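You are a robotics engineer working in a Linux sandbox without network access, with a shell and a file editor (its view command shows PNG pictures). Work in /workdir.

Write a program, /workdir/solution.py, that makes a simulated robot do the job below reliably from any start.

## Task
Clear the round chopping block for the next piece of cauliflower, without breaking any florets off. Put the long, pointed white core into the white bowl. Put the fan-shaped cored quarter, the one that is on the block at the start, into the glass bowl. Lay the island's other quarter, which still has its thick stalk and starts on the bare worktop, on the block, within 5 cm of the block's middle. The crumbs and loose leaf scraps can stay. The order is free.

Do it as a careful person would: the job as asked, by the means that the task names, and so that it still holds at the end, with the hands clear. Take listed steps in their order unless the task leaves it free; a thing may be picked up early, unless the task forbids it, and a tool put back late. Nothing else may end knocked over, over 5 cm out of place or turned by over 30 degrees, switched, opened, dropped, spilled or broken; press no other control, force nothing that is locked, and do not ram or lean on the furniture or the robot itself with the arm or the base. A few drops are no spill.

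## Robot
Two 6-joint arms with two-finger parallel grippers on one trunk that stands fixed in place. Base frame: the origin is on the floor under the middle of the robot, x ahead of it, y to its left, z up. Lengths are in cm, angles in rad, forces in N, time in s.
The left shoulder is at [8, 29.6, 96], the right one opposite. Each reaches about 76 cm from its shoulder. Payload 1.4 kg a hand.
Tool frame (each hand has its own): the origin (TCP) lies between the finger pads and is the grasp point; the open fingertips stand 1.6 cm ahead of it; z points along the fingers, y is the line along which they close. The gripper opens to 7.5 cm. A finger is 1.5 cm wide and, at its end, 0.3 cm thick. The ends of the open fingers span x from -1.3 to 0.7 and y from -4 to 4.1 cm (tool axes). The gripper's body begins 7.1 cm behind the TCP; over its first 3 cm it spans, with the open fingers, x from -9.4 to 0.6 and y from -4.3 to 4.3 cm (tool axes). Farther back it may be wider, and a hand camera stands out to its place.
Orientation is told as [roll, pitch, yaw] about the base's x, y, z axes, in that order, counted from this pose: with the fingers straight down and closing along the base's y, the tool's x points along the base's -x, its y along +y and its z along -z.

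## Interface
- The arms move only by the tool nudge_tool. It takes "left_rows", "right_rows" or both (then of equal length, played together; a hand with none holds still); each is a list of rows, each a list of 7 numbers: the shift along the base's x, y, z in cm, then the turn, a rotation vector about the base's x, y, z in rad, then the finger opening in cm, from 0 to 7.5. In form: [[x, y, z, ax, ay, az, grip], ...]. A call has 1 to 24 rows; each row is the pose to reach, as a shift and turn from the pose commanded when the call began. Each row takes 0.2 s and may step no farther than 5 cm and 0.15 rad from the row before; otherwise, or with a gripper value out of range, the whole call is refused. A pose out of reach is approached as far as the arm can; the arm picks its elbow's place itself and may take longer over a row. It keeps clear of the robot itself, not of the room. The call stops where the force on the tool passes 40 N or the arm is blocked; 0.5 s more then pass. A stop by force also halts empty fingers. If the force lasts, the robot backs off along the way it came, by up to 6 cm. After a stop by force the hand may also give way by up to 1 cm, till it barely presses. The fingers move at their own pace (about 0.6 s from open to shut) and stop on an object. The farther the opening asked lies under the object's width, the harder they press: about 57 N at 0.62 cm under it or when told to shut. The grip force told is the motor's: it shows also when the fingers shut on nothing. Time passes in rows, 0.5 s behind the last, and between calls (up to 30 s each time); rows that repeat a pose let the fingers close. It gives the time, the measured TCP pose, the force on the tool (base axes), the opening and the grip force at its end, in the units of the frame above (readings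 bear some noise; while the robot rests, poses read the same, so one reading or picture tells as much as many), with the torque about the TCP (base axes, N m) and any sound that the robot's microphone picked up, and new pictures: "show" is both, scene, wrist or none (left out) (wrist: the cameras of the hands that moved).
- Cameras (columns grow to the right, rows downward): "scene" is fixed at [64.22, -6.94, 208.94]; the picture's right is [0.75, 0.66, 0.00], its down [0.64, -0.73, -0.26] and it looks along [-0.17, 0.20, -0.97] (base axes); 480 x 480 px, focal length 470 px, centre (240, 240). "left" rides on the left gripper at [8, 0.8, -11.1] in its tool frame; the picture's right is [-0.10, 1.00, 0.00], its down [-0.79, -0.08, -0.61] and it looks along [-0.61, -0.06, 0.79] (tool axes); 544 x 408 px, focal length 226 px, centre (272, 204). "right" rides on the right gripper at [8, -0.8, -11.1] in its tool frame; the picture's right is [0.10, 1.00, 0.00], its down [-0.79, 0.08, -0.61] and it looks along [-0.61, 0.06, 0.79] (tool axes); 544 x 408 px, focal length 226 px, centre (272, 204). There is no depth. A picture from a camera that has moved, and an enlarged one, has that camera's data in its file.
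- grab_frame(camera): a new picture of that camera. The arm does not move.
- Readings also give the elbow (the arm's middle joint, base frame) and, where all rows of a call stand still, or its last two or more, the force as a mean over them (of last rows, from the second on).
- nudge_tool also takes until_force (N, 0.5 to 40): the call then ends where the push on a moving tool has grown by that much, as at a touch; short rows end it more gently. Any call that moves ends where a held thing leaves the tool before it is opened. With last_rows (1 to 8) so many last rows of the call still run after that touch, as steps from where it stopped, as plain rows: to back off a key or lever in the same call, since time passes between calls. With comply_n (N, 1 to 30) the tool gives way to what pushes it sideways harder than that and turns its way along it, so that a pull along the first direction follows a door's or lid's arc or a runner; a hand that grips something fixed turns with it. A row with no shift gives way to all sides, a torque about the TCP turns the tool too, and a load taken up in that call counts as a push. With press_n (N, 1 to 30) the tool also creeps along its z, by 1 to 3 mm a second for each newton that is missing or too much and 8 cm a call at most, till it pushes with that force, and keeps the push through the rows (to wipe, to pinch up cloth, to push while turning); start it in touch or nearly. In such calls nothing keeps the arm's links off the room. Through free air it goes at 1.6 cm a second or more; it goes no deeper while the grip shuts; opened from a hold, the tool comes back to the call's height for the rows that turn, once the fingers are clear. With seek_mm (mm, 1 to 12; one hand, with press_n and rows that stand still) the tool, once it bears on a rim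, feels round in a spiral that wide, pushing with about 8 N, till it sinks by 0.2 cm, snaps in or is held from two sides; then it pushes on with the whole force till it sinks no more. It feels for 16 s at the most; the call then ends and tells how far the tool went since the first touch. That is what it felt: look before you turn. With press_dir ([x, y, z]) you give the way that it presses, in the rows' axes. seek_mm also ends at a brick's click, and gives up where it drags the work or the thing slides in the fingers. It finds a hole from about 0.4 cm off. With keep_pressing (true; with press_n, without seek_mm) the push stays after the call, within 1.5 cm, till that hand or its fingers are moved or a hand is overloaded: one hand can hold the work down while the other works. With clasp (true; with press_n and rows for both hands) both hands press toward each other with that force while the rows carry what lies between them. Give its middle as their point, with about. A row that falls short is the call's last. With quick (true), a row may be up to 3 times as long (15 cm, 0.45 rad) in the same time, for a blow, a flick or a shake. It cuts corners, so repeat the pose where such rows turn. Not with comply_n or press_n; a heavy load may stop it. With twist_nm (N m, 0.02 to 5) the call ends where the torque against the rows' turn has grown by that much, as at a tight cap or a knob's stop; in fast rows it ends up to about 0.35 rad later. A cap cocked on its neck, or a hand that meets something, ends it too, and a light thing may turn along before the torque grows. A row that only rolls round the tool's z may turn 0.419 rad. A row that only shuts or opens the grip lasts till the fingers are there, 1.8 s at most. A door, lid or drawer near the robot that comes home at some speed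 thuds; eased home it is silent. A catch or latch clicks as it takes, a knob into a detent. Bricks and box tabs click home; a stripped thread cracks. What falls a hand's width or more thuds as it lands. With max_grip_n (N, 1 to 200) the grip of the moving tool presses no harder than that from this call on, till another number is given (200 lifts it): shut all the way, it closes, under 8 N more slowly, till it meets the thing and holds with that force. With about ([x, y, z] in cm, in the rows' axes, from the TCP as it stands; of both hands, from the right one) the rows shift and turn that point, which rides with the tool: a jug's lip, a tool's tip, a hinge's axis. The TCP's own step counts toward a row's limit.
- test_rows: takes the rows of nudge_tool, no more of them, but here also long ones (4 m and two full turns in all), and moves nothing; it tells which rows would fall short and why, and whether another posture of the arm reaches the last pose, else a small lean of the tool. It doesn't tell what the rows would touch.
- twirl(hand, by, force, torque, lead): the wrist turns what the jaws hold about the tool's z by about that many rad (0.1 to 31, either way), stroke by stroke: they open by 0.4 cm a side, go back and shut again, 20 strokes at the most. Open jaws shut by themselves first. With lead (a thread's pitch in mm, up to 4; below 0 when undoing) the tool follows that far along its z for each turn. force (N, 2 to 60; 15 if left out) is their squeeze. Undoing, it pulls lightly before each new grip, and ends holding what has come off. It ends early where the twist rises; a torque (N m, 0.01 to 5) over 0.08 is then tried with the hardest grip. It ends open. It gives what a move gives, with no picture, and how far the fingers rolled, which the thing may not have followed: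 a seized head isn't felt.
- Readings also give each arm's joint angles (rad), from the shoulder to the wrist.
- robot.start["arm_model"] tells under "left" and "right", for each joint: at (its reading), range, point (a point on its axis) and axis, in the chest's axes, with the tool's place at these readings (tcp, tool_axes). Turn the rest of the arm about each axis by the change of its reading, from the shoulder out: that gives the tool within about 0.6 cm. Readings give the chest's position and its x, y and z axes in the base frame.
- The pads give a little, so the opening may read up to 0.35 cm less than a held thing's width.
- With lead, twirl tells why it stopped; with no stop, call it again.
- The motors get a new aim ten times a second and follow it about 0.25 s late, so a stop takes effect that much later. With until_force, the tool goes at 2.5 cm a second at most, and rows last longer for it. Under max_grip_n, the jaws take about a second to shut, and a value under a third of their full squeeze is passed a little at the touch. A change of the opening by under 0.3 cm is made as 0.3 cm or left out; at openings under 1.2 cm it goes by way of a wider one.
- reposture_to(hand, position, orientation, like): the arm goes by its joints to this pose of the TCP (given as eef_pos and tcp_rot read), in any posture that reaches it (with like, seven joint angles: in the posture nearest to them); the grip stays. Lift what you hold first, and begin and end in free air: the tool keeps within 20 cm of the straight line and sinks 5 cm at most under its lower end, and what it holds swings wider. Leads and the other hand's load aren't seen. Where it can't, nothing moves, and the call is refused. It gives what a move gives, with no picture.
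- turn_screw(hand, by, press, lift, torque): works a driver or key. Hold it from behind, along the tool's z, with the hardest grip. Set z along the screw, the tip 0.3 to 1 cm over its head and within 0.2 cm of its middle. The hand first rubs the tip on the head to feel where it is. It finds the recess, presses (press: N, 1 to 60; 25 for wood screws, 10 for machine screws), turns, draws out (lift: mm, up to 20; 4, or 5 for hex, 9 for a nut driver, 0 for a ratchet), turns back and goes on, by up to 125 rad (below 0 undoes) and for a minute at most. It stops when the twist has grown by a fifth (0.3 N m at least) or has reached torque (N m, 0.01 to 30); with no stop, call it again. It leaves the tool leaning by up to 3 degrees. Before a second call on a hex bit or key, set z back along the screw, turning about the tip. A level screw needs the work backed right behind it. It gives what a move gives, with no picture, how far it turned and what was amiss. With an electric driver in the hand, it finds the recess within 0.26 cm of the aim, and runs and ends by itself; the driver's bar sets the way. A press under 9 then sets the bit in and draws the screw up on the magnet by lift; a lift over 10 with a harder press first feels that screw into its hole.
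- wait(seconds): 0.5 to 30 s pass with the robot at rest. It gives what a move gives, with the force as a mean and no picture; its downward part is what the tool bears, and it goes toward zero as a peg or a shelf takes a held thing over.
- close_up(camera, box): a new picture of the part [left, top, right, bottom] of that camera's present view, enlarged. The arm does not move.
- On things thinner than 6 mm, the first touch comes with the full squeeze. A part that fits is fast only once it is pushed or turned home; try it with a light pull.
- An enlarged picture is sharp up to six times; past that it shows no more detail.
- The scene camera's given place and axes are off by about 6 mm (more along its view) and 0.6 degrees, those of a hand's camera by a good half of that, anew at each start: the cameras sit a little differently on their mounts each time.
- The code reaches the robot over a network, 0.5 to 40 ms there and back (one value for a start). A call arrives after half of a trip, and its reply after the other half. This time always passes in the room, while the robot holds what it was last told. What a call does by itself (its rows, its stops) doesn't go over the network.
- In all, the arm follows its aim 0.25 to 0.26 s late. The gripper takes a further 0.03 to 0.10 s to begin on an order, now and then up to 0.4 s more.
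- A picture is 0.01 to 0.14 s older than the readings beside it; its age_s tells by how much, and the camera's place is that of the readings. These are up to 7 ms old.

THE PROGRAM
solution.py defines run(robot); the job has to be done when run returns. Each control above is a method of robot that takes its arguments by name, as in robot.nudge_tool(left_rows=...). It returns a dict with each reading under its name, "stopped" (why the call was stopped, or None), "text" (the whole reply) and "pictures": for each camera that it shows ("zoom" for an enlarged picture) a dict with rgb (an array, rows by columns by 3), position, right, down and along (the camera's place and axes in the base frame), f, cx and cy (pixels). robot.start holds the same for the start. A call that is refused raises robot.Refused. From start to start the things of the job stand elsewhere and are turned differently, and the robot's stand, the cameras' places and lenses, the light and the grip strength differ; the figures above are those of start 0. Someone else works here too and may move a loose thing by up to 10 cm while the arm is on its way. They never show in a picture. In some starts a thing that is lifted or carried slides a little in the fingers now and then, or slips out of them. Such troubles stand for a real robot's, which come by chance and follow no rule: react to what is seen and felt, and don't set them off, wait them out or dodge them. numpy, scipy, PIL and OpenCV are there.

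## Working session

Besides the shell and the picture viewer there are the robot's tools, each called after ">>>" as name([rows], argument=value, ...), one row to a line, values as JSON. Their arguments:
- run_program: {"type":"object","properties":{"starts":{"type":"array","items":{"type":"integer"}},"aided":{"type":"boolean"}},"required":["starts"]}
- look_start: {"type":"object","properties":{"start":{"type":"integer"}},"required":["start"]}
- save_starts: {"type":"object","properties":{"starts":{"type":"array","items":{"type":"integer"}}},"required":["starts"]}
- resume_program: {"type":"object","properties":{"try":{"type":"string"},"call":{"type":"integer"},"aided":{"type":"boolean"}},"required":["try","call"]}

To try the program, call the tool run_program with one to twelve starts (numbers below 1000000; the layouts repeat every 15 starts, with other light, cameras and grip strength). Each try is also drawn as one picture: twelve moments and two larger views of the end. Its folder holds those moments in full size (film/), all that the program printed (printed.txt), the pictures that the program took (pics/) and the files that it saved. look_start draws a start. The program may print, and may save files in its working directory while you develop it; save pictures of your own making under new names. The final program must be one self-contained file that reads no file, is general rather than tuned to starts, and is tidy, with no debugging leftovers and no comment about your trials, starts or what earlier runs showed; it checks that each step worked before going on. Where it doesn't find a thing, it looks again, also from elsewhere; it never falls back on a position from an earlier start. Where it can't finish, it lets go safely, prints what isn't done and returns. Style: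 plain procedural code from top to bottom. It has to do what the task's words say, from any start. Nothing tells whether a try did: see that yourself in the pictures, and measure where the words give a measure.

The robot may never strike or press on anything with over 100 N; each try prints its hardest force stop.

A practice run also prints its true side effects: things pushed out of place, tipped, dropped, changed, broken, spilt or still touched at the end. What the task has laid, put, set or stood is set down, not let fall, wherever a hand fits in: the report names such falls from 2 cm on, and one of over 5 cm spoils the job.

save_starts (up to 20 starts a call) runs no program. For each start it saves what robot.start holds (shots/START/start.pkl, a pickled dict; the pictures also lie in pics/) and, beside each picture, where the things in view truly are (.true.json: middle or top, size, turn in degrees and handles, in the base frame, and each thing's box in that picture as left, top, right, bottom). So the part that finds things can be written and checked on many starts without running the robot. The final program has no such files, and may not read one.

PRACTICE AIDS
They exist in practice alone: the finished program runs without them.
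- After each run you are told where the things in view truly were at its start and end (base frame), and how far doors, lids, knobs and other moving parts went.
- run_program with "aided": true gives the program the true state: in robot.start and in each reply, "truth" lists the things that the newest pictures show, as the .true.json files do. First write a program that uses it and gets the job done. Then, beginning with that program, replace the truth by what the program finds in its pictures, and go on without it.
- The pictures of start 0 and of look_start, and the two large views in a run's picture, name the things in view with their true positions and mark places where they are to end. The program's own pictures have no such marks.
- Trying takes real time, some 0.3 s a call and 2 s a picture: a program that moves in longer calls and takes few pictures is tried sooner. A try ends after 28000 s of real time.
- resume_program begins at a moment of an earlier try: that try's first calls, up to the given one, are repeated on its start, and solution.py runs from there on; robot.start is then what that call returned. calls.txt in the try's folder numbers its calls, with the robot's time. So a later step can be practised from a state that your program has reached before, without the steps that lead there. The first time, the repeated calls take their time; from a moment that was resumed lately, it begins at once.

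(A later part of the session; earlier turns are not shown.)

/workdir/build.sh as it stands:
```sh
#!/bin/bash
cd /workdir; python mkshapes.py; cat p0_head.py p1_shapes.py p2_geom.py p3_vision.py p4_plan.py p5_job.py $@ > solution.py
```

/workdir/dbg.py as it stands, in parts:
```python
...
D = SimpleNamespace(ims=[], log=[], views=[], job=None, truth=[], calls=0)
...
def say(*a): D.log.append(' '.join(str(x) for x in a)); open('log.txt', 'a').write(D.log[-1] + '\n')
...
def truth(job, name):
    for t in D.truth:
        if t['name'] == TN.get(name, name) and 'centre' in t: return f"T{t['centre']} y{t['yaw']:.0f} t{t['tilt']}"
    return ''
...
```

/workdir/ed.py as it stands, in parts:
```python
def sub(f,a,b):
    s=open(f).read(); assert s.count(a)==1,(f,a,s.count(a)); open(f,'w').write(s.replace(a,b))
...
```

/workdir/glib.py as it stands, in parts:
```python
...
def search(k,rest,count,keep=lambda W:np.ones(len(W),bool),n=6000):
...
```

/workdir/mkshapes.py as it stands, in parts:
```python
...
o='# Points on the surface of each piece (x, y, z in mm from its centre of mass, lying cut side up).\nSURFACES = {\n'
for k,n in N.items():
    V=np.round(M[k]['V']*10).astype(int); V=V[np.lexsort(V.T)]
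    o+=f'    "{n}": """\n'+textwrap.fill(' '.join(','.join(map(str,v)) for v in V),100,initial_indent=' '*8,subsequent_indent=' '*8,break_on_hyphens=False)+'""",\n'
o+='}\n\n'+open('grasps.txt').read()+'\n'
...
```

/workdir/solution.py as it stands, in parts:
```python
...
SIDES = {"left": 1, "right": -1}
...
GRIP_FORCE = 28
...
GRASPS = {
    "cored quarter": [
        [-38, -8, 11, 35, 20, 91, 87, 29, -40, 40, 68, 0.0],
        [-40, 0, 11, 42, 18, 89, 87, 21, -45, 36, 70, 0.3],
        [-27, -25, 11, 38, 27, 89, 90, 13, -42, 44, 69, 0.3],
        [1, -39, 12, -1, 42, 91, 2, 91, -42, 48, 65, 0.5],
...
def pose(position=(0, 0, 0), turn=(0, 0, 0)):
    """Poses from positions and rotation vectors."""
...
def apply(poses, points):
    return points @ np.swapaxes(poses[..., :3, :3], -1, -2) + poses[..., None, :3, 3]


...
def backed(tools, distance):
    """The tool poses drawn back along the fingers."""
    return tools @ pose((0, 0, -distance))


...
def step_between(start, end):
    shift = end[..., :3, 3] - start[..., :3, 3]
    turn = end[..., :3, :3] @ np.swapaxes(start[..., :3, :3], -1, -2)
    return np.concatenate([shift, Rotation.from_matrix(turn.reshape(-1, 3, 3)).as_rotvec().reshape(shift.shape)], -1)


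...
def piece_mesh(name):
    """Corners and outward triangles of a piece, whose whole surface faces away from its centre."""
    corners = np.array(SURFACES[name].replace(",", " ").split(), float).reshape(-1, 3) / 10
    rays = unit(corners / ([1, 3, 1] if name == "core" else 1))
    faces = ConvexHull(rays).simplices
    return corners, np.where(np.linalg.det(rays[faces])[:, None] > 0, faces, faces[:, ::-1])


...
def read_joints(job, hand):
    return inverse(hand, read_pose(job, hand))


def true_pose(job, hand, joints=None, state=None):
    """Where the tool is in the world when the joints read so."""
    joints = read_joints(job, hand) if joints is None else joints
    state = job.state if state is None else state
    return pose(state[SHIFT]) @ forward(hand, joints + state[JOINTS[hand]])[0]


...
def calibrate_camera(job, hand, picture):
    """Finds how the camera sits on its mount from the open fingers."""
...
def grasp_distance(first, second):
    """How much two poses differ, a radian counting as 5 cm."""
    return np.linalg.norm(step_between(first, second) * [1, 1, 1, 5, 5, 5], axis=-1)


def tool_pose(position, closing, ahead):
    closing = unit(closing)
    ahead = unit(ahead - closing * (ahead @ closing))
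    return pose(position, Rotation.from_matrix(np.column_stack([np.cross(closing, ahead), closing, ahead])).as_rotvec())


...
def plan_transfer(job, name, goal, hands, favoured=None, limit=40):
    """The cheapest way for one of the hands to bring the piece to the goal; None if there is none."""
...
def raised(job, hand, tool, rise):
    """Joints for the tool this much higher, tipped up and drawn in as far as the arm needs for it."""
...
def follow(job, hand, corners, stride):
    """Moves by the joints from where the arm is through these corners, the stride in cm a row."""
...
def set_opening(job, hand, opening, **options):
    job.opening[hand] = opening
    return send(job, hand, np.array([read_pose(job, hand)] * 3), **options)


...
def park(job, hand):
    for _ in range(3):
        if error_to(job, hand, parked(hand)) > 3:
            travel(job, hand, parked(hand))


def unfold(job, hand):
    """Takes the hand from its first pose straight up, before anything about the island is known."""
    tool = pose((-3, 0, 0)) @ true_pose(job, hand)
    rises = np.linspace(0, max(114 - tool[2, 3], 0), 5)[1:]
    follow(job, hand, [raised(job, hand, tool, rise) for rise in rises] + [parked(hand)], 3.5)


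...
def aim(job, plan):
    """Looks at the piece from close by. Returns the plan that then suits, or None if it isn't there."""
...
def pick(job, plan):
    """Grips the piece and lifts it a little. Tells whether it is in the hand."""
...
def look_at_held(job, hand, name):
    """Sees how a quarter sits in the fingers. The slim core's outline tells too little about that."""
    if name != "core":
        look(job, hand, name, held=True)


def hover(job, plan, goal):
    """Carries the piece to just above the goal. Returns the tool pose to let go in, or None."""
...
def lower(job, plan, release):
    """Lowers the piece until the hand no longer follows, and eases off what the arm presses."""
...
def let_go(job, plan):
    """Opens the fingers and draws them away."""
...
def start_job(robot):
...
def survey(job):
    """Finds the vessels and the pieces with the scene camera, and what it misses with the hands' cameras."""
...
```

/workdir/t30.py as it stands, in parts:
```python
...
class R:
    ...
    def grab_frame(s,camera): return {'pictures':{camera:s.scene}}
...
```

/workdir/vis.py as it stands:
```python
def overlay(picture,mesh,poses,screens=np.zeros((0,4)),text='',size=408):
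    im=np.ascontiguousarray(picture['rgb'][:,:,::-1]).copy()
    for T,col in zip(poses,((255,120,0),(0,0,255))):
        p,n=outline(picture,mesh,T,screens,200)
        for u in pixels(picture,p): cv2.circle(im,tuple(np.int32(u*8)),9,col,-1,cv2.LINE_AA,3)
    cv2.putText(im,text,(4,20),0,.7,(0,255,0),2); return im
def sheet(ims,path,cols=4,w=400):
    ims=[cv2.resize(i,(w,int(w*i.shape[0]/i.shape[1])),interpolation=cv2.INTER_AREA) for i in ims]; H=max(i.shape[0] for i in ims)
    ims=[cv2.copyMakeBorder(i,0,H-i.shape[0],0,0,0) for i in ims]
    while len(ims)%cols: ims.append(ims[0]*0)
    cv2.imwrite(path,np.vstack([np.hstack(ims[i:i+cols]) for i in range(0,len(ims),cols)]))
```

View /workdir/tmp/a.png

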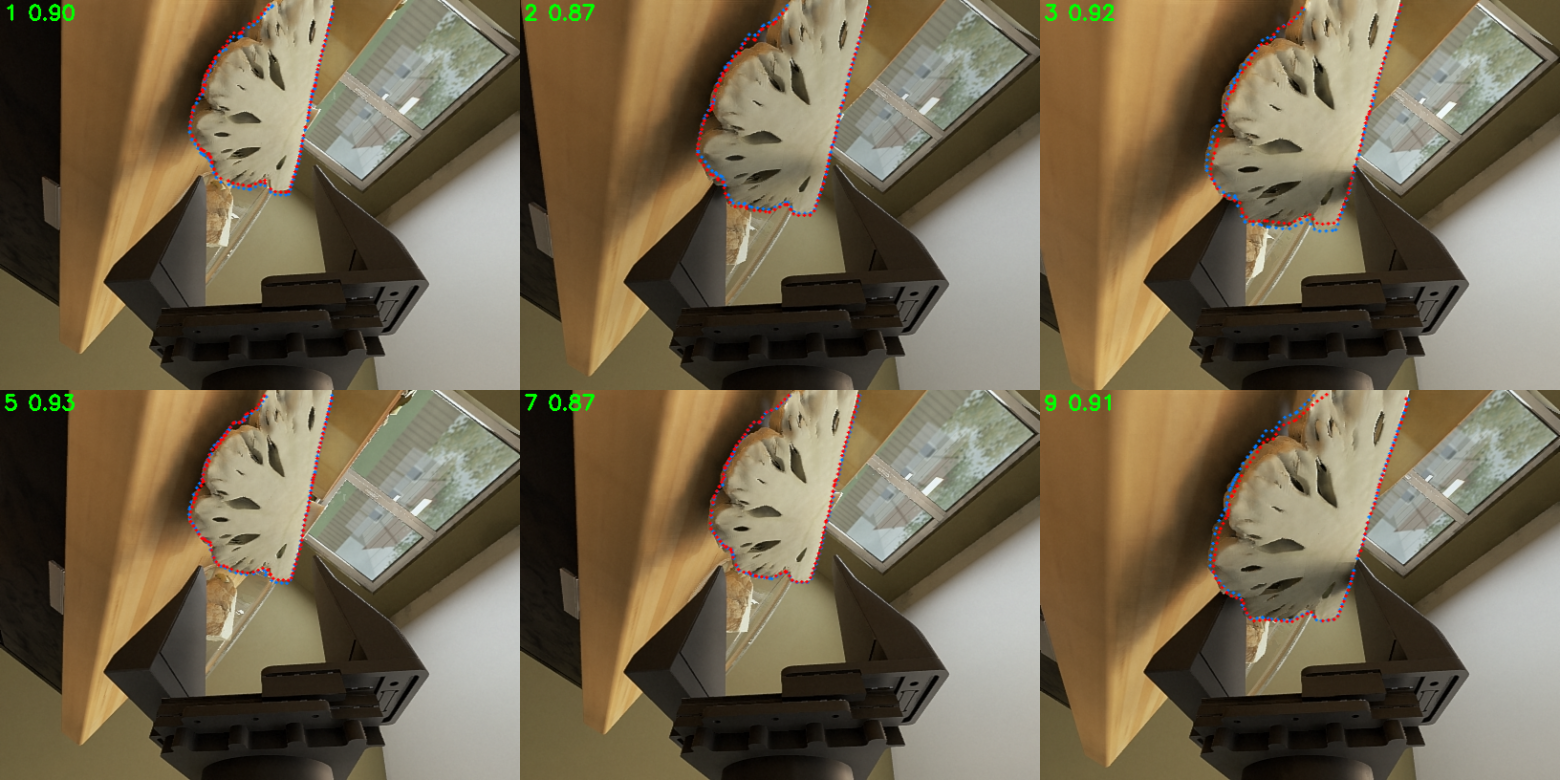

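```bash
cd /workdir && cat t40.py; cat expF.py | head -40
```

```text
from t8 import *
np.set_printoptions(suppress=True,linewidth=200)
job=scene((0,-30),(45,-3.2))
for name in ('stalk quarter','cored quarter'):
    c,f=job.meshes[name]; w=np.random.default_rng(0).dirichlet([1,1,1],60); P=np.einsum('wk,fkd->fwd',w,c[f]).reshape(-1,3)
    for row in np.array(GRASPS[name])[:(2 if 'stalk' in name else 10)]:
      for ang in ((-24,0,24) if 'stalk' in name else (0,)):
        G=tool_pose(row[:3]/10,row[3:6],row[6:9])@pose(turn=(0,np.radians(ang),0)); o=[]
        for d in (6,5,4,3.5,3,2.5,2,1.5,1,.5,0):
            L=apply(np.linalg.inv(backed(G,d)),P); m=(L[:,2]<1.9)&(L[:,0]<1.0)&(L[:,0]>-0.7-(1.6-L[:,2]))
            o.append(f'{L[m,1].min():5.1f}..{L[m,1].max():4.1f}' if m.any() else '     -     ')
        print(name[:5],row[:3].astype(int),ang,'|'.join(o))
for glass in ((45,-3.2),(46,1.5),(42.7,-9.6)):
  for off in ((0,-30),(0,0)):
    job=scene(off,glass); job.pieces={'stalk quarter':job.pieces['stalk quarter']}; Q=job.pieces['stalk quarter']; o=[]
    for a in (-40,-30,-20,-10,0,5,10,15,20,30,40):
        job.pieces['stalk quarter']=job.last_seen['stalk quarter']=nudged(Q,[.02*a*(a>0),0,0,0,0,np.radians(a)])
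        g,_,own=grasps_of(job,'stalk quarter')
        o.append('/'.join(f'{(own+pick_costs(job,h,"stalk quarter",job.pieces["stalk quarter"],g)).min():.1f}' for h in SIDES))
    print(off,glass,'  '.join(o))


# EXPERIMENT
import pickle
class Rec:
    def __init__(s, r, job): s.r = r; s.start = r.start; s.Refused = r.Refused; s.log = []; s.cmd = {h: read_pose(job, h) for h in SIDES}; s.tag = None
    def nudge_tool(s, **kw):
        r = s.r.nudge_tool(**kw)
        h = [h for h in SIDES if h + '_rows' in kw][0]
        s.cmd[h] = nudged(s.cmd[h], kw[h + '_rows'][-1][:6])
        s.log.append(dict(hand=h, tag=s.tag, cmd=s.cmd[h], rows=kw[h + '_rows'], r={k: v for k, v in r.items() if k != 'pictures'}))
        return r
def run(robot):
    job = start_job(robot); job.robot = R = Rec(robot, job); rng = np.random.default_rng(0)
    try:
        for hand in SIDES: unfold(job, hand)
        QG=(np.array([.27, .61, .75]), np.array([.92, .07, -.38])); KG=(np.array([.86, .1, .46]), np.array([.45, .1, -.88]))
        for hand, p, A in (('left', (33, -5, 112), QG), ('right', (33, -20, 112), QG), ('left', (33, 15, 112), QG), ('left', (52, 30, 114), KG), ('right', (52, -20, 112), KG)):
            G = tool_pose(np.array(p, float), *A)
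            R.tag = None; follow(job, hand, [joints_for(job, hand, G)], 3.5); R.tag = p; E = [[], []]
            for k in range(32):
                d = unit(rng.normal(size=3)) * rng.choice([0.4, 1.8]) - 0.15 * (read_pose(job, hand) - G)[:3, 3]
                T = pose(d) @ read_pose(job, hand)
                if k % 2: settle(job, hand, inverse(hand, T), 0.6, 0.01, 1, 99)
                else: follow(job, hand, [inverse(hand, T)], 0.6)
                E[k % 2].append(np.linalg.norm((read_pose(job, hand) - T)[:3, 3]))
            open('log.txt', 'a').write(f'{hand} {p} plain {np.mean(E[0]):.2f} {np.max(E[0]):.2f} lead {np.mean(E[1]):.2f} {np.max(E[1]):.2f}\n')
            R.tag = None; follow(job, hand, [parked(hand)], 3.5)
    finally:
        pickle.dump(R.log, open('log.pkl', 'wb'))
```

```bash
cd /workdir && cat > t48.py <<'E'
from solution import *
np.set_printoptions(suppress=True,linewidth=200)
c,f=piece_mesh('stalk quarter'); w=np.random.default_rng(0).dirichlet([1,1,1],200); P=np.einsum('wk,fkd->fwd',w,c[f]).reshape(-1,3)
r1,r2=np.array(GRASPS['stalk quarter'][:2],float)
for t in (0,.5,1,1.4,1.8):
    row=r1+t*(r2-r1); row[6:9]=r1[6:9]
    for ang in (-24,-12,0):
        G=tool_pose(row[:3]/10,row[3:6],row[6:9])@pose(turn=(0,np.radians(ang),0)); o=[]
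        for d in (4,3,2,1,0):
            L=apply(np.linalg.inv(backed(G,d)),P); m=(L[:,2]<1.9)&(L[:,0]<.8)&(L[:,0]>-0.7-(1.6-L[:,2]))
            o.append(f'{L[m,1].min():5.2f}..{L[m,1].max():4.2f}' if m.any() else '     -     ')
        lo,hi=L[m][L[m,1].argmin()],L[m][L[m,1].argmax()]
        print(t,ang,G[:3,2].round(2),'|'.join(o),lo.round(1),hi.round(1))
E
python t48.py
```

```text
0 -24 [ 0.96 -0.16 -0.23] -3.88..2.01|-3.95..3.67|-3.95..3.67|-3.95..3.67|-3.95..3.67 [ 0.8 -3.9 -1.5] [ 0.8  3.7 -1.3]
0 -12 [ 0.93  0.   -0.35] -3.62..1.68|-3.81..3.60|-3.81..3.61|-3.81..3.61|-3.81..3.61 [ 0.8 -3.8 -1.4] [ 0.7  3.6 -1.1]
0 0 [ 0.87  0.17 -0.47] -3.42..1.77|-3.67..3.51|-3.71..3.60|-3.75..3.60|-3.75..3.60 [ 0.6 -3.7  0.3] [ 0.8  3.6 -1. ]
0.5 -24 [ 0.95 -0.19 -0.26] -3.77..2.33|-3.87..3.64|-3.87..3.64|-3.87..3.64|-3.87..3.64 [ 0.8 -3.9 -1.4] [ 0.8  3.6 -1.4]
0.5 -12 [ 0.92 -0.02 -0.38] -3.58..1.85|-3.73..3.60|-3.73..3.60|-3.73..3.60|-3.73..3.60 [ 0.8 -3.7 -1.3] [ 0.7  3.6 -1.3]
0.5 0 [ 0.86  0.14 -0.5 ] -3.43..1.92|-3.61..3.55|-3.67..3.55|-3.69..3.55|-3.69..3.55 [ 0.7 -3.7  0.5] [ 0.7  3.6 -1.2]
1 -24 [ 0.94 -0.21 -0.28] -3.68..2.53|-3.78..3.63|-3.78..3.63|-3.78..3.63|-3.78..3.63 [ 0.8 -3.8 -1.7] [ 0.8  3.6 -1.6]
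1 -12 [ 0.91 -0.05 -0.41] -3.51..2.04|-3.63..3.57|-3.63..3.57|-3.63..3.57|-3.63..3.57 [ 0.8 -3.6 -1.1] [ 0.8  3.6 -1.4]
1 0 [ 0.84  0.12 -0.52] -3.45..2.15|-3.59..3.52|-3.63..3.52|-3.63..3.52|-3.63..3.52 [ 0.5 -3.6 -0. ] [ 0.8  3.5 -1.3]
1.4 -24 [ 0.93 -0.23 -0.3 ] -3.67..2.74|-3.69..3.60|-3.69..3.60|-3.69..3.60|-3.69..3.60 [ 0.8 -3.7 -1.9] [ 0.8  3.6 -1.7]
1.4 -12 [ 0.9  -0.07 -0.43] -3.51..2.25|-3.60..3.55|-3.61..3.55|-3.61..3.55|-3.61..3.55 [ 0.8 -3.6 -1. ] [ 0.8  3.5 -1.6]
1.4 0 [ 0.83  0.1  -0.55] -3.47..2.46|-3.57..3.48|-3.60..3.48|-3.60..3.48|-3.60..3.48 [ 0.6 -3.6  0. ] [ 0.8  3.5 -1.5]
1.8 -24 [ 0.91 -0.25 -0.32] -3.64..3.19|-3.64..3.57|-3.64..3.57|-3.64..3.57|-3.64..3.57 [ 0.8 -3.6 -2.4] [ 0.7  3.6 -1.9]
1.8 -12 [ 0.89 -0.09 -0.46] -3.52..2.51|-3.59..3.51|-3.60..3.51|-3.60..3.51|-3.60..3.51 [ 0.8 -3.6 -1. ] [ 0.8  3.5 -1.8]
1.8 0 [ 0.82  0.08 -0.57] -3.49..2.66|-3.56..3.44|-3.59..3.44|-3.59..3.44|-3.59..3.44 [ 0.8 -3.6 -0.7] [ 0.8  3.4 -1.6]
```

```bash
cd /workdir && cat mkshapes.py ed.py && cat > expQ.py <<'E'


# EXPERIMENT
Qn = 'stalk quarter'
R1, R2 = np.array(GRASPS[Qn][:2], float)
EX = SimpleNamespace(t=0)
def quarter_grasps(job, name):
    row = R1 + EX.t * (R2 - R1); row[6:9] = R1[6:9]
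    tool = job.pieces[name] @ tool_pose(row[:3] / 10, row[3:6], row[6:9])
    piv = np.array([0.7, 0, -1.3])
    for angle in np.arange(-32, 25, 4):
        yield tool @ pose(piv, (0, np.radians(angle), 0)) @ pose(-piv), 7.0, 0.5 * (angle / 24) ** 2
def tq(job):
    job.robot.grab_frame(camera=D.plan.hand)
    return truth(job, Qn)
def _run(robot):
    job = start_job(robot)
    for hand in SIDES:
        calibrate_camera(job, hand, robot.start["pictures"][hand]); unfold(job, hand)
    survey(job)
    home = job.pieces[Qn].copy()
    order = [1.0, 0.5, 1.5, 0.0, 1.0, 0.5, 1.5, 2.0]
    for t in order:
        EX.t = t; job.failed[Qn] = []
        job.places['relay'] = home[:2, 3]; job.swings['relay'] = step_between(job.pieces[Qn], home)[5]
        plan = plan_transfer(job, Qn, 'relay', list(SIDES))
        if plan is None: break
        plan = aim(job, plan)
        say('VARIANT', t)
        if plan and pick(job, plan):
            hand = plan.hand; job.places['origin'] = job.pieces.pop(Qn)[:2, 3]
            look_at_held(job, hand, Qn); a = job.in_hand; w = [job.reading[hand + '_width']]
            here = true_pose(job, hand); q0 = read_joints(job, hand)
            up = raised(job, hand, here, 2.5)
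            for k in range(3): follow(job, hand, [up, q0], 4.0)
            w.append(job.reading[hand + '_width'])
            for f in (45, 16, 10):
                if w[-1] > 1: set_opening(job, hand, 0, max_grip_n=f); follow(job, hand, [up, q0], 3.0); w.append(job.reading[hand + '_width'])
            if w[-1] > 1: set_opening(job, hand, 0, max_grip_n=GRIP_FORCE); look_at_held(job, hand, Qn)
            say('RESULT', t, w, f'{grasp_distance(a, job.in_hand):.2f}', tq(job))
            if w[-1] > 1:
                release = hover(job, plan, 'relay')
                if release is not None: lower(job, plan, release)
            job.pieces[Qn] = job.last_seen[Qn] = true_pose(job, hand) @ job.in_hand
        if plan: let_go(job, plan); park(job, plan.hand)
        survey(job)
        if Qn not in job.pieces: break
E
cat > t49.py <<'E'
import glob,re,sys
for f in sorted(glob.glob('runs/'+sys.argv[1]+'*/log.txt')):
    print(f[5:-8]); cur=None
    for l in open(f).read().split('\n'):
        if l.startswith('plan stalk'): m=re.match(r'plan stalk quarter (\w).*z\[(.*?)\]',l); pl=f"{m[1]} zy{float(m[2].split()[1]):5.2f}"
        elif l.startswith('VARIANT'): cur=l[8:]+' '+pl; o=[]
        elif cur and l.startswith(' look'):
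            m=re.search(r'c\d+ (\S+)/.*miss \[(.*?)\].*T\[(.*?)\] y(\S+) t(\d+)',l)
            if m:
                v=[float(x) for x in m[2].split()]; o.append(f'{v[1]:5.2f}@{-v[2]:.0f}:{int(m[4])+90}/{m[5]}' if o else f'{int(m[4])+90}')
        elif cur and l.startswith((' grip 0','pick')): print(cur,' '.join(o[:7]),l.split()[3] if 'grip' in l else 'FAIL',end=' ' if 'grip' in l else '\n'); cur=None
        elif l.startswith('RESULT'): print(l[11:])
        elif l.startswith('pick') and 'False' in l: print('slipped')
E
./build.sh dbg.py expQ.py && python -c "
import ast;ast.parse(open('solution.py').read())"
```

```text
import pickle,numpy as np,textwrap
M=pickle.load(open('tmp/mesh.pkl','rb')); N={'C':'cored quarter','K':'core','Q':'stalk quarter'}
o='# Points on the surface of each piece (x, y, z in mm from its centre of mass, lying cut side up).\nSURFACES = {\n'
for k,n in N.items():
    V=np.round(M[k]['V']*10).astype(int); V=V[np.lexsort(V.T)]
    o+=f'    "{n}": """\n'+textwrap.fill(' '.join(','.join(map(str,v)) for v in V),100,initial_indent=' '*8,subsequent_indent=' '*8,break_on_hyphens=False)+'""",\n'
o+='}\n\n'+open('grasps.txt').read()+'\n'
open('p1_shapes.py','w').write(o)
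def sub(f,a,b):
    s=open(f).read(); assert s.count(a)==1,(f,a,s.count(a)); open(f,'w').write(s.replace(a,b))
def between(f,a,b,new):
    s=open(f).read(); i=s.index(a); j=s.index(b,i); open(f,'w').write(s[:i]+new+s[j:])
```

>>> run_program(starts=[153,160,164,152], aided=true)

```text
start 153: the program ran to its end; ended at 196 s after 178 calls; force stops 0; side effects: none; picture: runs/032_start153/film.png
truly, at the start (base frame, cm): cauliflower core middle [56.2, 44.8, 102.0], turned 90.0 degrees; white bowl middle [70.0, 8.0, 95.9], turned 90.0 degrees; cored cauliflower quarter middle [55.4, 26.8, 105.4], turned 90.0 degrees; glass bowl middle [45.2, 1.5, 96.1], turned -86.0 degrees; cauliflower quarter middle [40.0, 18.9, 98.4], turned -90.0 degrees; chopping block top [60.0, 40.0, 99.2], turned 90.0 degrees; small leaf scrap middle [49.2, 37.6, 99.5], turned 90.0 degrees; cauliflower floret middle [39.6, 24.4, 95.1], turned -90.0 degrees; green leaf scrap middle [48.8, 32.9, 99.7], turned 90.0 degrees; cauliflower floret middle [37.3, 21.0, 94.0], turned -90.0 degrees; cauliflower floret middle [42.3, 21.4, 93.9], turned -90.0 degrees; cauliflower floret middle [37.2, 17.4, 94.4], turned -90.0 degrees; cauliflower floret middle [52.5, 28.6, 104.6], turned 90.0 degrees; cauliflower floret middle [37.8, 16.0, 96.5], turned -90.0 degrees; cauliflower floret middle [42.8, 17.6, 94.2], turned -90.0 degrees; cauliflower floret middle [53.5, 27.0, 102.0], turned 90.0 degrees
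truly, at the end (base frame, cm): cauliflower core middle [56.2, 44.8, 102.0], turned 90.0 degrees; white bowl middle [70.0, 8.0, 95.9], turned 90.0 degrees; cored cauliflower quarter middle [55.4, 26.8, 105.4], turned 90.0 degrees; glass bowl middle [45.2, 1.5, 96.1], turned -86.0 degrees; cauliflower quarter middle [41.0, 19.2, 98.4], turned -89.0 degrees; chopping block top [60.0, 40.0, 99.2], turned 90.0 degrees; small leaf scrap middle [49.2, 37.6, 99.5], turned 90.0 degrees; green leaf scrap middle [48.8, 32.9, 99.7], turned 90.0 degrees; cauliflower floret middle [40.5, 24.7, 95.1], turned -89.0 degrees; cauliflower floret middle [52.5, 28.6, 104.6], turned 90.0 degrees; cauliflower floret middle [38.3, 21.3, 94.0], turned -89.0 degrees; cauliflower floret middle [43.3, 21.7, 93.9], turned -89.0 degrees; cauliflower floret middle [38.3, 17.7, 94.4], turned -89.0 degrees; cauliflower crumb middle [56.2, 51.4, 99.3], turned 90.0 degrees; cauliflower floret middle [38.9, 16.3, 96.5], turned -89.0 degrees; cauliflower floret middle [53.5, 27.0, 102.0], turned 90.0 degrees

start 160: the program ran to its end; ended at 336 s after 303 calls; force stops 0; side effects: none; picture: runs/032_start160/film.png
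truly, at the start (base frame, cm): cauliflower core middle [56.2, 44.8, 102.0], turned 90.0 degrees; white bowl middle [70.0, 8.0, 95.9], turned 90.0 degrees; cored cauliflower quarter middle [55.4, 26.8, 105.4], turned 90.0 degrees; glass bowl middle [44.2, -1.8, 96.1], turned 57.0 degrees; cauliflower quarter middle [40.0, 18.9, 98.4], turned -90.0 degrees; chopping block top [60.0, 40.0, 99.2], turned 90.0 degrees; small leaf scrap middle [49.2, 37.6, 99.5], turned 90.0 degrees; cauliflower floret middle [39.6, 24.4, 95.1], turned -90.0 degrees; green leaf scrap middle [48.8, 32.9, 99.7], turned 90.0 degrees; cauliflower floret middle [37.3, 21.0, 94.0], turned -90.0 degrees; cauliflower floret middle [42.3, 21.4, 93.9], turned -90.0 degrees; cauliflower floret middle [37.2, 17.4, 94.4], turned -90.0 degrees; cauliflower floret middle [52.5, 28.6, 104.6], turned 90.0 degrees; cauliflower floret middle [37.8, 16.0, 96.5], turned -90.0 degrees; cauliflower floret middle [42.8, 17.6, 94.2], turned -90.0 degrees; cauliflower floret middle [53.5, 27.0, 102.0], turned 90.0 degrees
truly, at the end (base frame, cm): cauliflower core middle [56.2, 44.8, 102.0], turned 90.0 degrees; white bowl middle [70.0, 8.0, 95.9], turned 90.0 degrees; cored cauliflower quarter middle [55.4, 26.8, 105.4], turned 90.0 degrees; glass bowl middle [44.2, -1.8, 96.1], turned 57.0 degrees; cauliflower quarter middle [40.5, 19.2, 98.4], turned -86.0 degrees; chopping block top [60.0, 40.0, 99.2], turned 90.0 degrees; small leaf scrap middle [49.2, 37.6, 99.5], turned 90.0 degrees; cauliflower crumb middle [46.7, 30.6, 99.4], turned 90.0 degrees; green leaf scrap middle [48.8, 32.9, 99.7], turned 90.0 degrees; cauliflower floret middle [39.8, 24.6, 95.1], turned -86.0 degrees; cauliflower floret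 middle [37.7, 21.1, 94.0], turned -86.0 degrees; cauliflower floret middle [52.5, 28.6, 104.6], turned 90.0 degrees; cauliflower floret middle [42.7, 21.8, 93.9], turned -86.0 degrees; cauliflower floret middle [37.8, 17.5, 94.4], turned -86.0 degrees; cauliflower floret middle [38.4, 16.1, 96.5], turned -86.0 degrees; cauliflower crumb middle [56.2, 51.4, 99.3], turned 90.0 degrees

start 164: the program ran to its end; ended at 419 s after 376 calls; force stops 0; side effects: none; picture: runs/032_start164/film.png
truly, at the start (base frame, cm): cauliflower core middle [56.2, 14.8, 102.0], turned 90.0 degrees; white bowl middle [70.0, -22.0, 95.9], turned 90.0 degrees; cored cauliflower quarter middle [55.4, -3.2, 105.4], turned 90.0 degrees; glass bowl middle [45.0, -33.2, 96.1], turned 158.0 degrees; cauliflower quarter middle [40.0, -11.1, 98.4], turned -90.0 degrees; chopping block top [60.0, 10.0, 99.2], turned 90.0 degrees; cauliflower floret middle [37.8, -14.0, 96.5], turned -90.0 degrees; cauliflower leaf middle [42.7, -14.8, 96.7], turned -90.0 degrees; cauliflower floret middle [37.2, -12.6, 94.4], turned -90.0 degrees; cauliflower floret middle [42.6, -13.6, 96.4], turned -90.0 degrees; cauliflower floret middle [42.8, -12.4, 94.2], turned -90.0 degrees; cauliflower floret middle [37.3, -9.0, 94.0], turned -90.0 degrees; east island top drawer middle [55.2, 35.0, 76.2], slid to 0.0 (shut 0.0, open 42.0); cauliflower floret middle [42.3, -8.6, 93.9], turned -90.0 degrees; sheet pan middle [66.4, 42.8, 92.6], turned 72.0 degrees
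truly, at the end (base frame, cm): cauliflower core middle [56.2, 14.8, 102.0], turned 90.0 degrees; white bowl middle [70.0, -22.0, 95.9], turned 90.0 degrees; cored cauliflower quarter middle [55.4, -3.2, 105.4], turned 90.0 degrees; glass bowl middle [45.0, -33.2, 96.1], turned 158.0 degrees; cauliflower quarter middle [40.8, -10.9, 98.4], turned -92.0 degrees; chopping block top [60.0, 10.0, 99.2], turned 90.0 degrees; cauliflower floret middle [38.7, -13.5, 96.0], turned -92.0 degrees; cauliflower leaf middle [43.6, -14.6, 96.6], turned -92.0 degrees; cauliflower floret middle [43.6, -13.4, 96.4], turned -92.0 degrees; cauliflower crumb middle [56.2, 21.4, 99.3], turned 90.0 degrees; cauliflower floret middle [38.5, -11.9, 94.0], turned -92.0 degrees
truly, parts that move: east island top drawer slides from 0 (shut) to 420 (open) mm: 0 at the start, 0 to 0 on the way, 0 at the end

start 152: the program ran to its end; ended at 463 s after 421 calls; force stops 0; side effects: none; picture: runs/032_start152/film.png
truly, at the start (base frame, cm): cauliflower core middle [56.2, 44.8, 102.0], turned 90.0 degrees; white bowl middle [70.0, 8.0, 95.9], turned 90.0 degrees; cored cauliflower quarter middle [55.4, 26.8, 105.4], turned 90.0 degrees; glass bowl middle [44.8, -4.2, 96.1], turned -11.0 degrees; cauliflower quarter middle [40.0, 18.9, 98.4], turned -90.0 degrees; chopping block top [60.0, 40.0, 99.2], turned 90.0 degrees; small leaf scrap middle [49.2, 37.6, 99.5], turned 90.0 degrees; cauliflower floret middle [39.6, 24.4, 95.1], turned -90.0 degrees; green leaf scrap middle [48.8, 32.9, 99.7], turned 90.0 degrees; cauliflower floret middle [37.3, 21.0, 94.0], turned -90.0 degrees; cauliflower floret middle [42.3, 21.4, 93.9], turned -90.0 degrees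; cauliflower floret middle [37.2, 17.4, 94.4], turned -90.0 degrees; cauliflower floret middle [52.5, 28.6, 104.6], turned 90.0 degrees; cauliflower floret middle [37.8, 16.0, 96.5], turned -90.0 degrees; cauliflower floret middle [42.8, 17.6, 94.2], turned -90.0 degrees; cauliflower floret middle [53.5, 27.0, 102.0], turned 90.0 degrees
truly, at the end (base frame, cm): cauliflower core middle [56.2, 44.8, 102.0], turned 90.0 degrees; white bowl middle [70.0, 8.0, 95.9], turned 90.0 degrees; cored cauliflower quarter middle [55.4, 26.8, 105.4], turned 90.0 degrees; glass bowl middle [44.8, -4.2, 96.1], turned -11.0 degrees; cauliflower quarter middle [40.4, 19.1, 98.4], turned -83.0 degrees; chopping block top [60.0, 40.0, 99.2], turned 90.0 degrees; small leaf scrap middle [49.2, 37.6, 99.5], turned 90.0 degrees; green leaf scrap middle [48.8, 32.9, 99.7], turned 90.0 degrees; cauliflower floret middle [39.3, 24.4, 95.1], turned -83.0 degrees; cauliflower floret middle [52.5, 28.6, 104.6], turned 90.0 degrees; cauliflower floret middle [37.4, 20.8, 94.0], turned -83.0 degrees; cauliflower floret middle [42.4, 21.8, 93.9], turned -83.0 degrees; cauliflower floret middle [37.8, 17.2, 94.4], turned -83.0 degrees; cauliflower crumb middle [56.2, 51.4, 99.3], turned 90.0 degrees; cauliflower floret middle [38.5, 15.9, 96.5], turned -83.0 degrees; cauliflower floret middle [53.5, 27.0, 102.0], turned 90.0 degrees
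```

```bash
cd /workdir && python t49.py 032 | sed -E 's/ +/ /g'; tail -4 runs/032_start153/log.txt | cut -c1-200
```

```text
032_start152
1.0 l zy 0.07 0 -0.21@4:0/0 -0.03@3:0/0 0.05@2:0/0 -0.02@-0:0/0 w6.94 [6.94, 6.94, 6.94, 6.96, 6.98] 0.12 T[39.7, 19.0, 101.0] y-90 t1
0.5 l zy 0.11 14 0.07@3:14/0 0.01@2:14/0 -0.10@-0:14/0 w6.9 [6.9, 6.9, 6.9, 6.91, 6.91] 0.08 T[40.1, 19.3, 100.9] y-76 t1
1.5 l zy 0.02 6 -0.10@4:6/0 -0.13@2:6/0 0.10@0:6/0 w6.62 [6.62, 6.62, 6.61, 6.64, 6.66] 0.07 T[40.0, 19.3, 101.2] y-84 t1
0.0 l zy 0.08 7 0.18@3:7/7 -0.37@3:7/3 0.20@3:7/0 -0.05@2:7/0 FAIL
1.0 l zy 0.01 6 0.08@4:6/0 0.10@2:6/0 0.17@-0:6/0 w6.78 [6.78, 6.78, 6.78, 6.8, 6.82] 0.14 T[40.4, 19.2, 101.0] y-84 t1
0.5 l zy 0.07 5 -0.07@3:5/0 0.02@2:5/0 -0.14@0:5/0 w7.04 [7.02, 7.02, 7.02, 7.04, 7.06] 0.08 T[40.3, 19.1, 101.4] y-85 t1
1.5 l zy-0.02 3 -0.07@3:3/0 -0.09@2:3/0 0.05@-0:3/0 w6.66 [6.66, 6.66, 6.64, 6.66, 6.69] 0.06 T[40.5, 18.7, 101.6] y-88 t1
2.0 l zy-0.04 6 0.13@3:6/0 -0.21@2:6/0 -0.07@2:6/0 0.03@-0:6/0 w6.58 [6.58, 6.58, 6.58, 6.59, 6.59] 0.06 T[40.2, 19.5, 101.0] y-84 t1
032_start153
1.5 l zy-0.21 0 -0.01@3:0/0 -0.00@3:0/0 0.20@2:0/0 -0.02@2:3/0 -0.05@0:3/0 w6.64 [6.64, 6.64, 6.61, 6.64, 6.66] 0.08 T[40.0, 19.1, 101.0] y-87 t1
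0.0 l zy-0.33 -25 0.15@3:-25/0 -0.03@2:-25/0 0.07@0:-25/0 w6.95 [6.95, 6.95, 6.95, 6.97, 6.97] 0.03 T[41.6, 18.3, 101.3] y-114 t2
1.0 l zy-0.08 4 0.06@4:4/8 0.06@2:4/8 -0.12@-0:4/8 w6.78 [6.78, 6.78, 6.78, 6.8, 6.8] 0.08 T[39.1, 19.1, 101.3] y-87 t8
032_start160
1.0 l zy-0.10 0 0.06@3:0/0 0.23@2:0/0 0.13@2:0/0 -0.18@0:0/0 w6.49 [6.49, 6.49, 6.48, 6.5, 6.52] 0.09 T[40.0, 18.8, 101.6] y-90 t0
0.5 l zy-0.05 6 0.47@3:6/0 FAIL
1.5 l zy-0.14 6 0.09@3:6/0 0.17@2:6/0 -0.04@0:6/0 w6.73 [6.72, 6.72, 6.72, 6.73, 6.75] 0.18 T[40.3, 19.5, 100.9] y-84 t0
0.0 l zy-0.06 0 -0.12@3:0/0 -0.05@2:0/0 -0.05@-0:0/0 w7.0 [7.0, 7.0, 7.0, 7.01, 7.03] 0.31 T[40.8, 19.5, 100.9] y-90 t1
1.0 l zy-0.08 7 -0.11@4:7/0 -0.01@2:7/0 -0.04@-0:7/0 FAIL
0.5 l zy-0.05 4 -0.09@3:4/8 -0.38@2:4/3 -0.19@4:4/0 0.04@2:4/0 -0.25@1:4/0 FAIL
2.0 l zy-0.19 4 0.04@3:4/0 -0.09@2:4/0 0.07@-0:4/0 w6.42 [6.42, 6.42, 6.41, 6.43, 6.45] 0.17 T[40.1, 19.1, 100.9] y-87 t1
032_start164
1.0 r zy 0.01 0 -0.04@4:0/0 -0.12@2:0/0 0.02@-0:1/0 w6.81 [6.81, 6.81, 6.79, 6.81, 6.81] 0.08 T[40.0, -10.9, 101.1] y-88 t2
0.5 r zy 0.05 0 0.06@3:0/8 -0.41@2:0/3 -0.33@4:0/0 -0.00@3:0/0 -0.00@2:2/0 -0.28@1:4/0 FAIL
1.5 r zy-0.07 -7 -0.10@3:-7/0 -0.12@2:-7/0 0.07@-0:-6/0 w6.68 [6.68, 6.68, 6.68, 6.71, 6.71] 0.06 T[40.9, -10.0, 100.9] y-95 t1
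0.0 r zy 0.06 0 0.07@4:0/0 -0.14@2:0/0 -0.04@0:0/0 w6.94 [6.94, 6.94, 6.94, 6.94, 6.97] 0.15 T[41.9, -10.1, 101.5] y-90 t2
1.0 r zy 0.07 -1 -0.93@4:-1/0 -0.08@3:-1/0 -0.14@2:-1/0 -0.07@0:0/0 w6.89 [6.89, 6.89, 6.89, 6.92, 6.94] 0.10 T[40.9, -10.2, 100.8] y-90 t2
0.5 r zy 0.03 3 -0.01@3:11/9 -0.58@4:11/4 FAIL
1.5 r zy 0.00 11 0.01@3:11/0 0.06@2:11/0 -0.23@-0:13/0 0.10@-0:13/0 w6.63 [6.63, 6.63, 6.63, 6.63, 6.66] 0.10 T[41.2, -9.9, 101.4] y-77 t2
2.0 r zy-0.04 0 -0.08@3:2/0 -0.05@2:2/0 0.06@-0:2/0 w6.5 [6.5, 6.5, 6.47, 6.5, 6.53] 0.24 T[41.2, -9.8, 101.5] y-88 t1
 match#44 core 1 1.00 [ 56.9  43.2 100.7] tilt 1 T[56.2, 44.8, 102.0] y90 t0
survey c178 ['cored quarter', 'stalk quarter', 'core'] set()
plan None stalk quarter
calls 178
```

```bash
cd /workdir; grep -E "^plan|VARI|failed|^pick" runs/032_start153/log.txt | head -12 | cut -c1-150; grep -B3 "pick.*False" runs/032_start160/log.txt | sed -E 's/ dq \[[^]]*\]//; s/ +/ /g' | cut -c1-150 | sed -n 5,9p
python - <<'E'
from ed import *
sub('expQ.py','[1.0, 0.5, 1.5, 0.0, 1.0, 0.5, 1.5, 2.0]','[2.0, 2.6, 3.2, 2.0, 2.6, 3.8, 3.2, 2.6]')
sub('expQ.py','row[6:9] = R1[6:9]','row[6:9] = R1[6:9]; row[3:6] = (R1 + min(EX.t, 1.5) * (R2 - R1))[3:6]')
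sub('expQ.py','np.arange(-32, 25, 4)','np.arange(-36, 25, 4)')
E
cat > t48.py <<'E'
from solution import *
np.set_printoptions(suppress=True,linewidth=200)
c,f=piece_mesh('stalk quarter'); w=np.random.default_rng(0).dirichlet([1,1,1],200); P=np.einsum('wk,fkd->fwd',w,c[f]).reshape(-1,3)
r1,r2=np.array(GRASPS['stalk quarter'][:2],float); piv=np.array([.7,0,-1.3])
for t,tc in ((0,0),(1,1),(1.5,1.5),(2,2),(2,1.5),(2,.5),(2.6,1.5),(3.2,1.5),(3.8,1.5)):
    row=r1+t*(r2-r1); row[6:9]=r1[6:9]; row[3:6]=(r1+tc*(r2-r1))[3:6]
    for ang in (-24,0):
        G=tool_pose(row[:3]/10,row[3:6],row[6:9])@pose(piv,(0,np.radians(ang),0))@pose(-piv); o=[]
        for d in (4,3,2,0):
            L=apply(np.linalg.inv(backed(G,d)),P); m=(L[:,2]<1.9)&(L[:,0]<.8)&(L[:,0]>-0.7-(1.6-L[:,2]))
            o.append(f'{L[m,1].min():5.2f}..{L[m,1].max():4.2f}' if m.any() else '     -     ')
        lo,hi=L[m][L[m,1].argmin()],L[m][L[m,1].argmax()]
        print(t,tc,ang,G[:3,2].round(2),'|'.join(o),lo.round(1),hi.round(1))
E
./build.sh; python t48.py
```

```text
plan stalk quarter left 3.3/1.7 g[  1 -31  24] z[ 0.94 -0.19 -0.28] y[0.34 0.61 0.72] rel z 95.0 tilt 4
plan None stalk quarter
VARIANT 1.0
plan stalk quarter left 4.4/1.7 g[  0 -30  24] z[ 0.95 -0.17 -0.26] y[0.31 0.6  0.74] rel z 95.0 tilt 5
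plan None stalk quarter
VARIANT 0.5
plan stalk quarter left 3.1/1.8 g[  1 -32  25] z[ 0.93 -0.22 -0.31] y[0.38 0.61 0.7 ] rel z 94.9 tilt 3
plan stalk quarter left 1.6/1.8 g[  1 -32  25] z[ 0.93 -0.21 -0.31] y[0.37 0.61 0.69] rel z 94.9 tilt 3
VARIANT 1.5
pick c45 True
plan stalk quarter left 2.7/1.6 g[  0 -28  22] z[ 0.83 -0.49 -0.27] y[0.5  0.43 0.75] rel z 94.9 tilt 4
plan stalk quarter left 2.0/3.3 g[  1 -26  20] z[ 0.87 -0.33 -0.38] y[0.49 0.43 0.76] rel z 95.6 tilt 13
--
 look#44 c196 0.88/3 step [ 0.1 0. -0.1] 0d miss [ 0.02 -0.11 -3.53] [ 0. -0. 1.] w7.5 lag [ 0.3 -0.6 0.3] T[40.4, 19.1, 98.4] y-83 t0
 look#45 c198 0.83/3 step [ 0. -0. -0.2] 0d miss [-0.21 -0.01 -1.65] [ 0. -0. 0.] w7.5 lag [ 0.3 -0.6 0.3] T[40.4, 19.1, 98.4] y-83 t0
 look#46 c201 0.91/3 step [-0.3 0.6 -0.3] 12d miss [ 0.2 -0.04 0.15] [ 9. -8. 4.] w7.5 lag [-0.1 -0.2 0. ] T[40.4, 19.1, 98.4] y-83 t0
pick c201 False
0 0 -24 [ 0.96 -0.16 -0.23] -3.57..1.48|-3.67..3.34|-3.71..3.57|-3.71..3.57 [ 0.8 -3.7 -0.1] [ 0.8  3.6 -1. ]
0 0 0 [ 0.87  0.17 -0.47] -3.42..1.77|-3.67..3.51|-3.71..3.60|-3.75..3.60 [ 0.6 -3.7  0.3] [ 0.8  3.6 -1. ]
1 1 -24 [ 0.94 -0.21 -0.28] -3.47..1.64|-3.58..3.52|-3.61..3.52|-3.61..3.52 [ 0.8 -3.6 -0.3] [ 0.8  3.5 -1.4]
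1 1 0 [ 0.84  0.12 -0.52] -3.45..2.15|-3.59..3.52|-3.63..3.52|-3.63..3.52 [ 0.5 -3.6 -0. ] [ 0.8  3.5 -1.3]
1.5 1.5 -24 [ 0.92 -0.23 -0.31] -3.50..2.00|-3.56..3.48|-3.58..3.48|-3.58..3.48 [ 0.8 -3.6 -0.9] [ 0.8  3.5 -1.5]
1.5 1.5 0 [ 0.83  0.09 -0.55] -3.47..2.46|-3.57..3.46|-3.59..3.46|-3.59..3.46 [ 0.7 -3.6 -0.8] [ 0.8  3.5 -1.4]
2 2 -24 [ 0.91 -0.26 -0.33] -3.52..2.33|-3.55..3.44|-3.56..3.44|-3.56..3.44 [ 0.8 -3.6 -0.7] [ 0.7  3.4 -1.7]
2 2 0 [ 0.81  0.07 -0.58] -3.49..2.82|-3.56..3.41|-3.58..3.41|-3.58..3.41 [ 0.8 -3.6 -0.7] [ 0.8  3.4 -1.7]
2 1.5 -24 [ 0.92 -0.23 -0.31] -3.45..2.10|-3.52..3.50|-3.54..3.50|-3.54..3.50 [ 0.8 -3.5 -0.8] [ 0.8  3.5 -1.6]
2 1.5 0 [ 0.83  0.09 -0.55] -3.42..2.54|-3.52..3.48|-3.55..3.48|-3.55..3.48 [ 0.8 -3.6 -0. ] [ 0.8  3.5 -1.5]
2 0.5 -24 [ 0.95 -0.19 -0.26] -3.31..1.93|-3.46..3.59|-3.49..3.59|-3.49..3.59 [ 0.8 -3.5 -0.8] [ 0.8  3.6 -1.3]
2 0.5 0 [ 0.86  0.14 -0.5 ] -3.28..2.27|-3.46..3.59|-3.54..3.59|-3.54..3.59 [ 0.8 -3.5 -0.3] [ 0.8  3.6 -1.2]
2.6 1.5 -24 [ 0.92 -0.23 -0.31] -3.39..2.29|-3.46..3.51|-3.47..3.51|-3.47..3.51 [ 0.8 -3.5 -0.8] [ 0.8  3.5 -1.6]
2.6 1.5 0 [ 0.83  0.09 -0.55] -3.33..2.75|-3.46..3.48|-3.49..3.48|-3.49..3.48 [ 0.8 -3.5 -0.4] [ 0.7  3.5 -1.6]
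3.2 1.5 -24 [ 0.92 -0.23 -0.31] -3.33..2.32|-3.37..3.53|-3.37..3.53|-3.37..3.53 [ 0.8 -3.4 -1.5] [ 0.8  3.5 -1.7]
3.2 1.5 0 [ 0.83  0.09 -0.55] -2.99..2.91|-3.40..3.49|-3.43..3.49|-3.43..3.49 [ 0.8 -3.4 -0.8] [ 0.8  3.5 -1.6]
3.8 1.5 -24 [ 0.92 -0.23 -0.31] -3.25..2.58|-3.25..3.53|-3.25..3.53|-3.25..3.53 [ 0.8 -3.3 -2.4] [ 0.7  3.5 -1.7]
3.8 1.5 0 [ 0.83  0.09 -0.55] -2.66..2.95|-3.13..3.50|-3.20..3.50|-3.20..3.50 [ 0.8 -3.2 -0.6] [ 0.7  3.5 -1.7]
```

```bash
cd /workdir && ./build.sh dbg.py expQ.py
```

```text
(no output)
```

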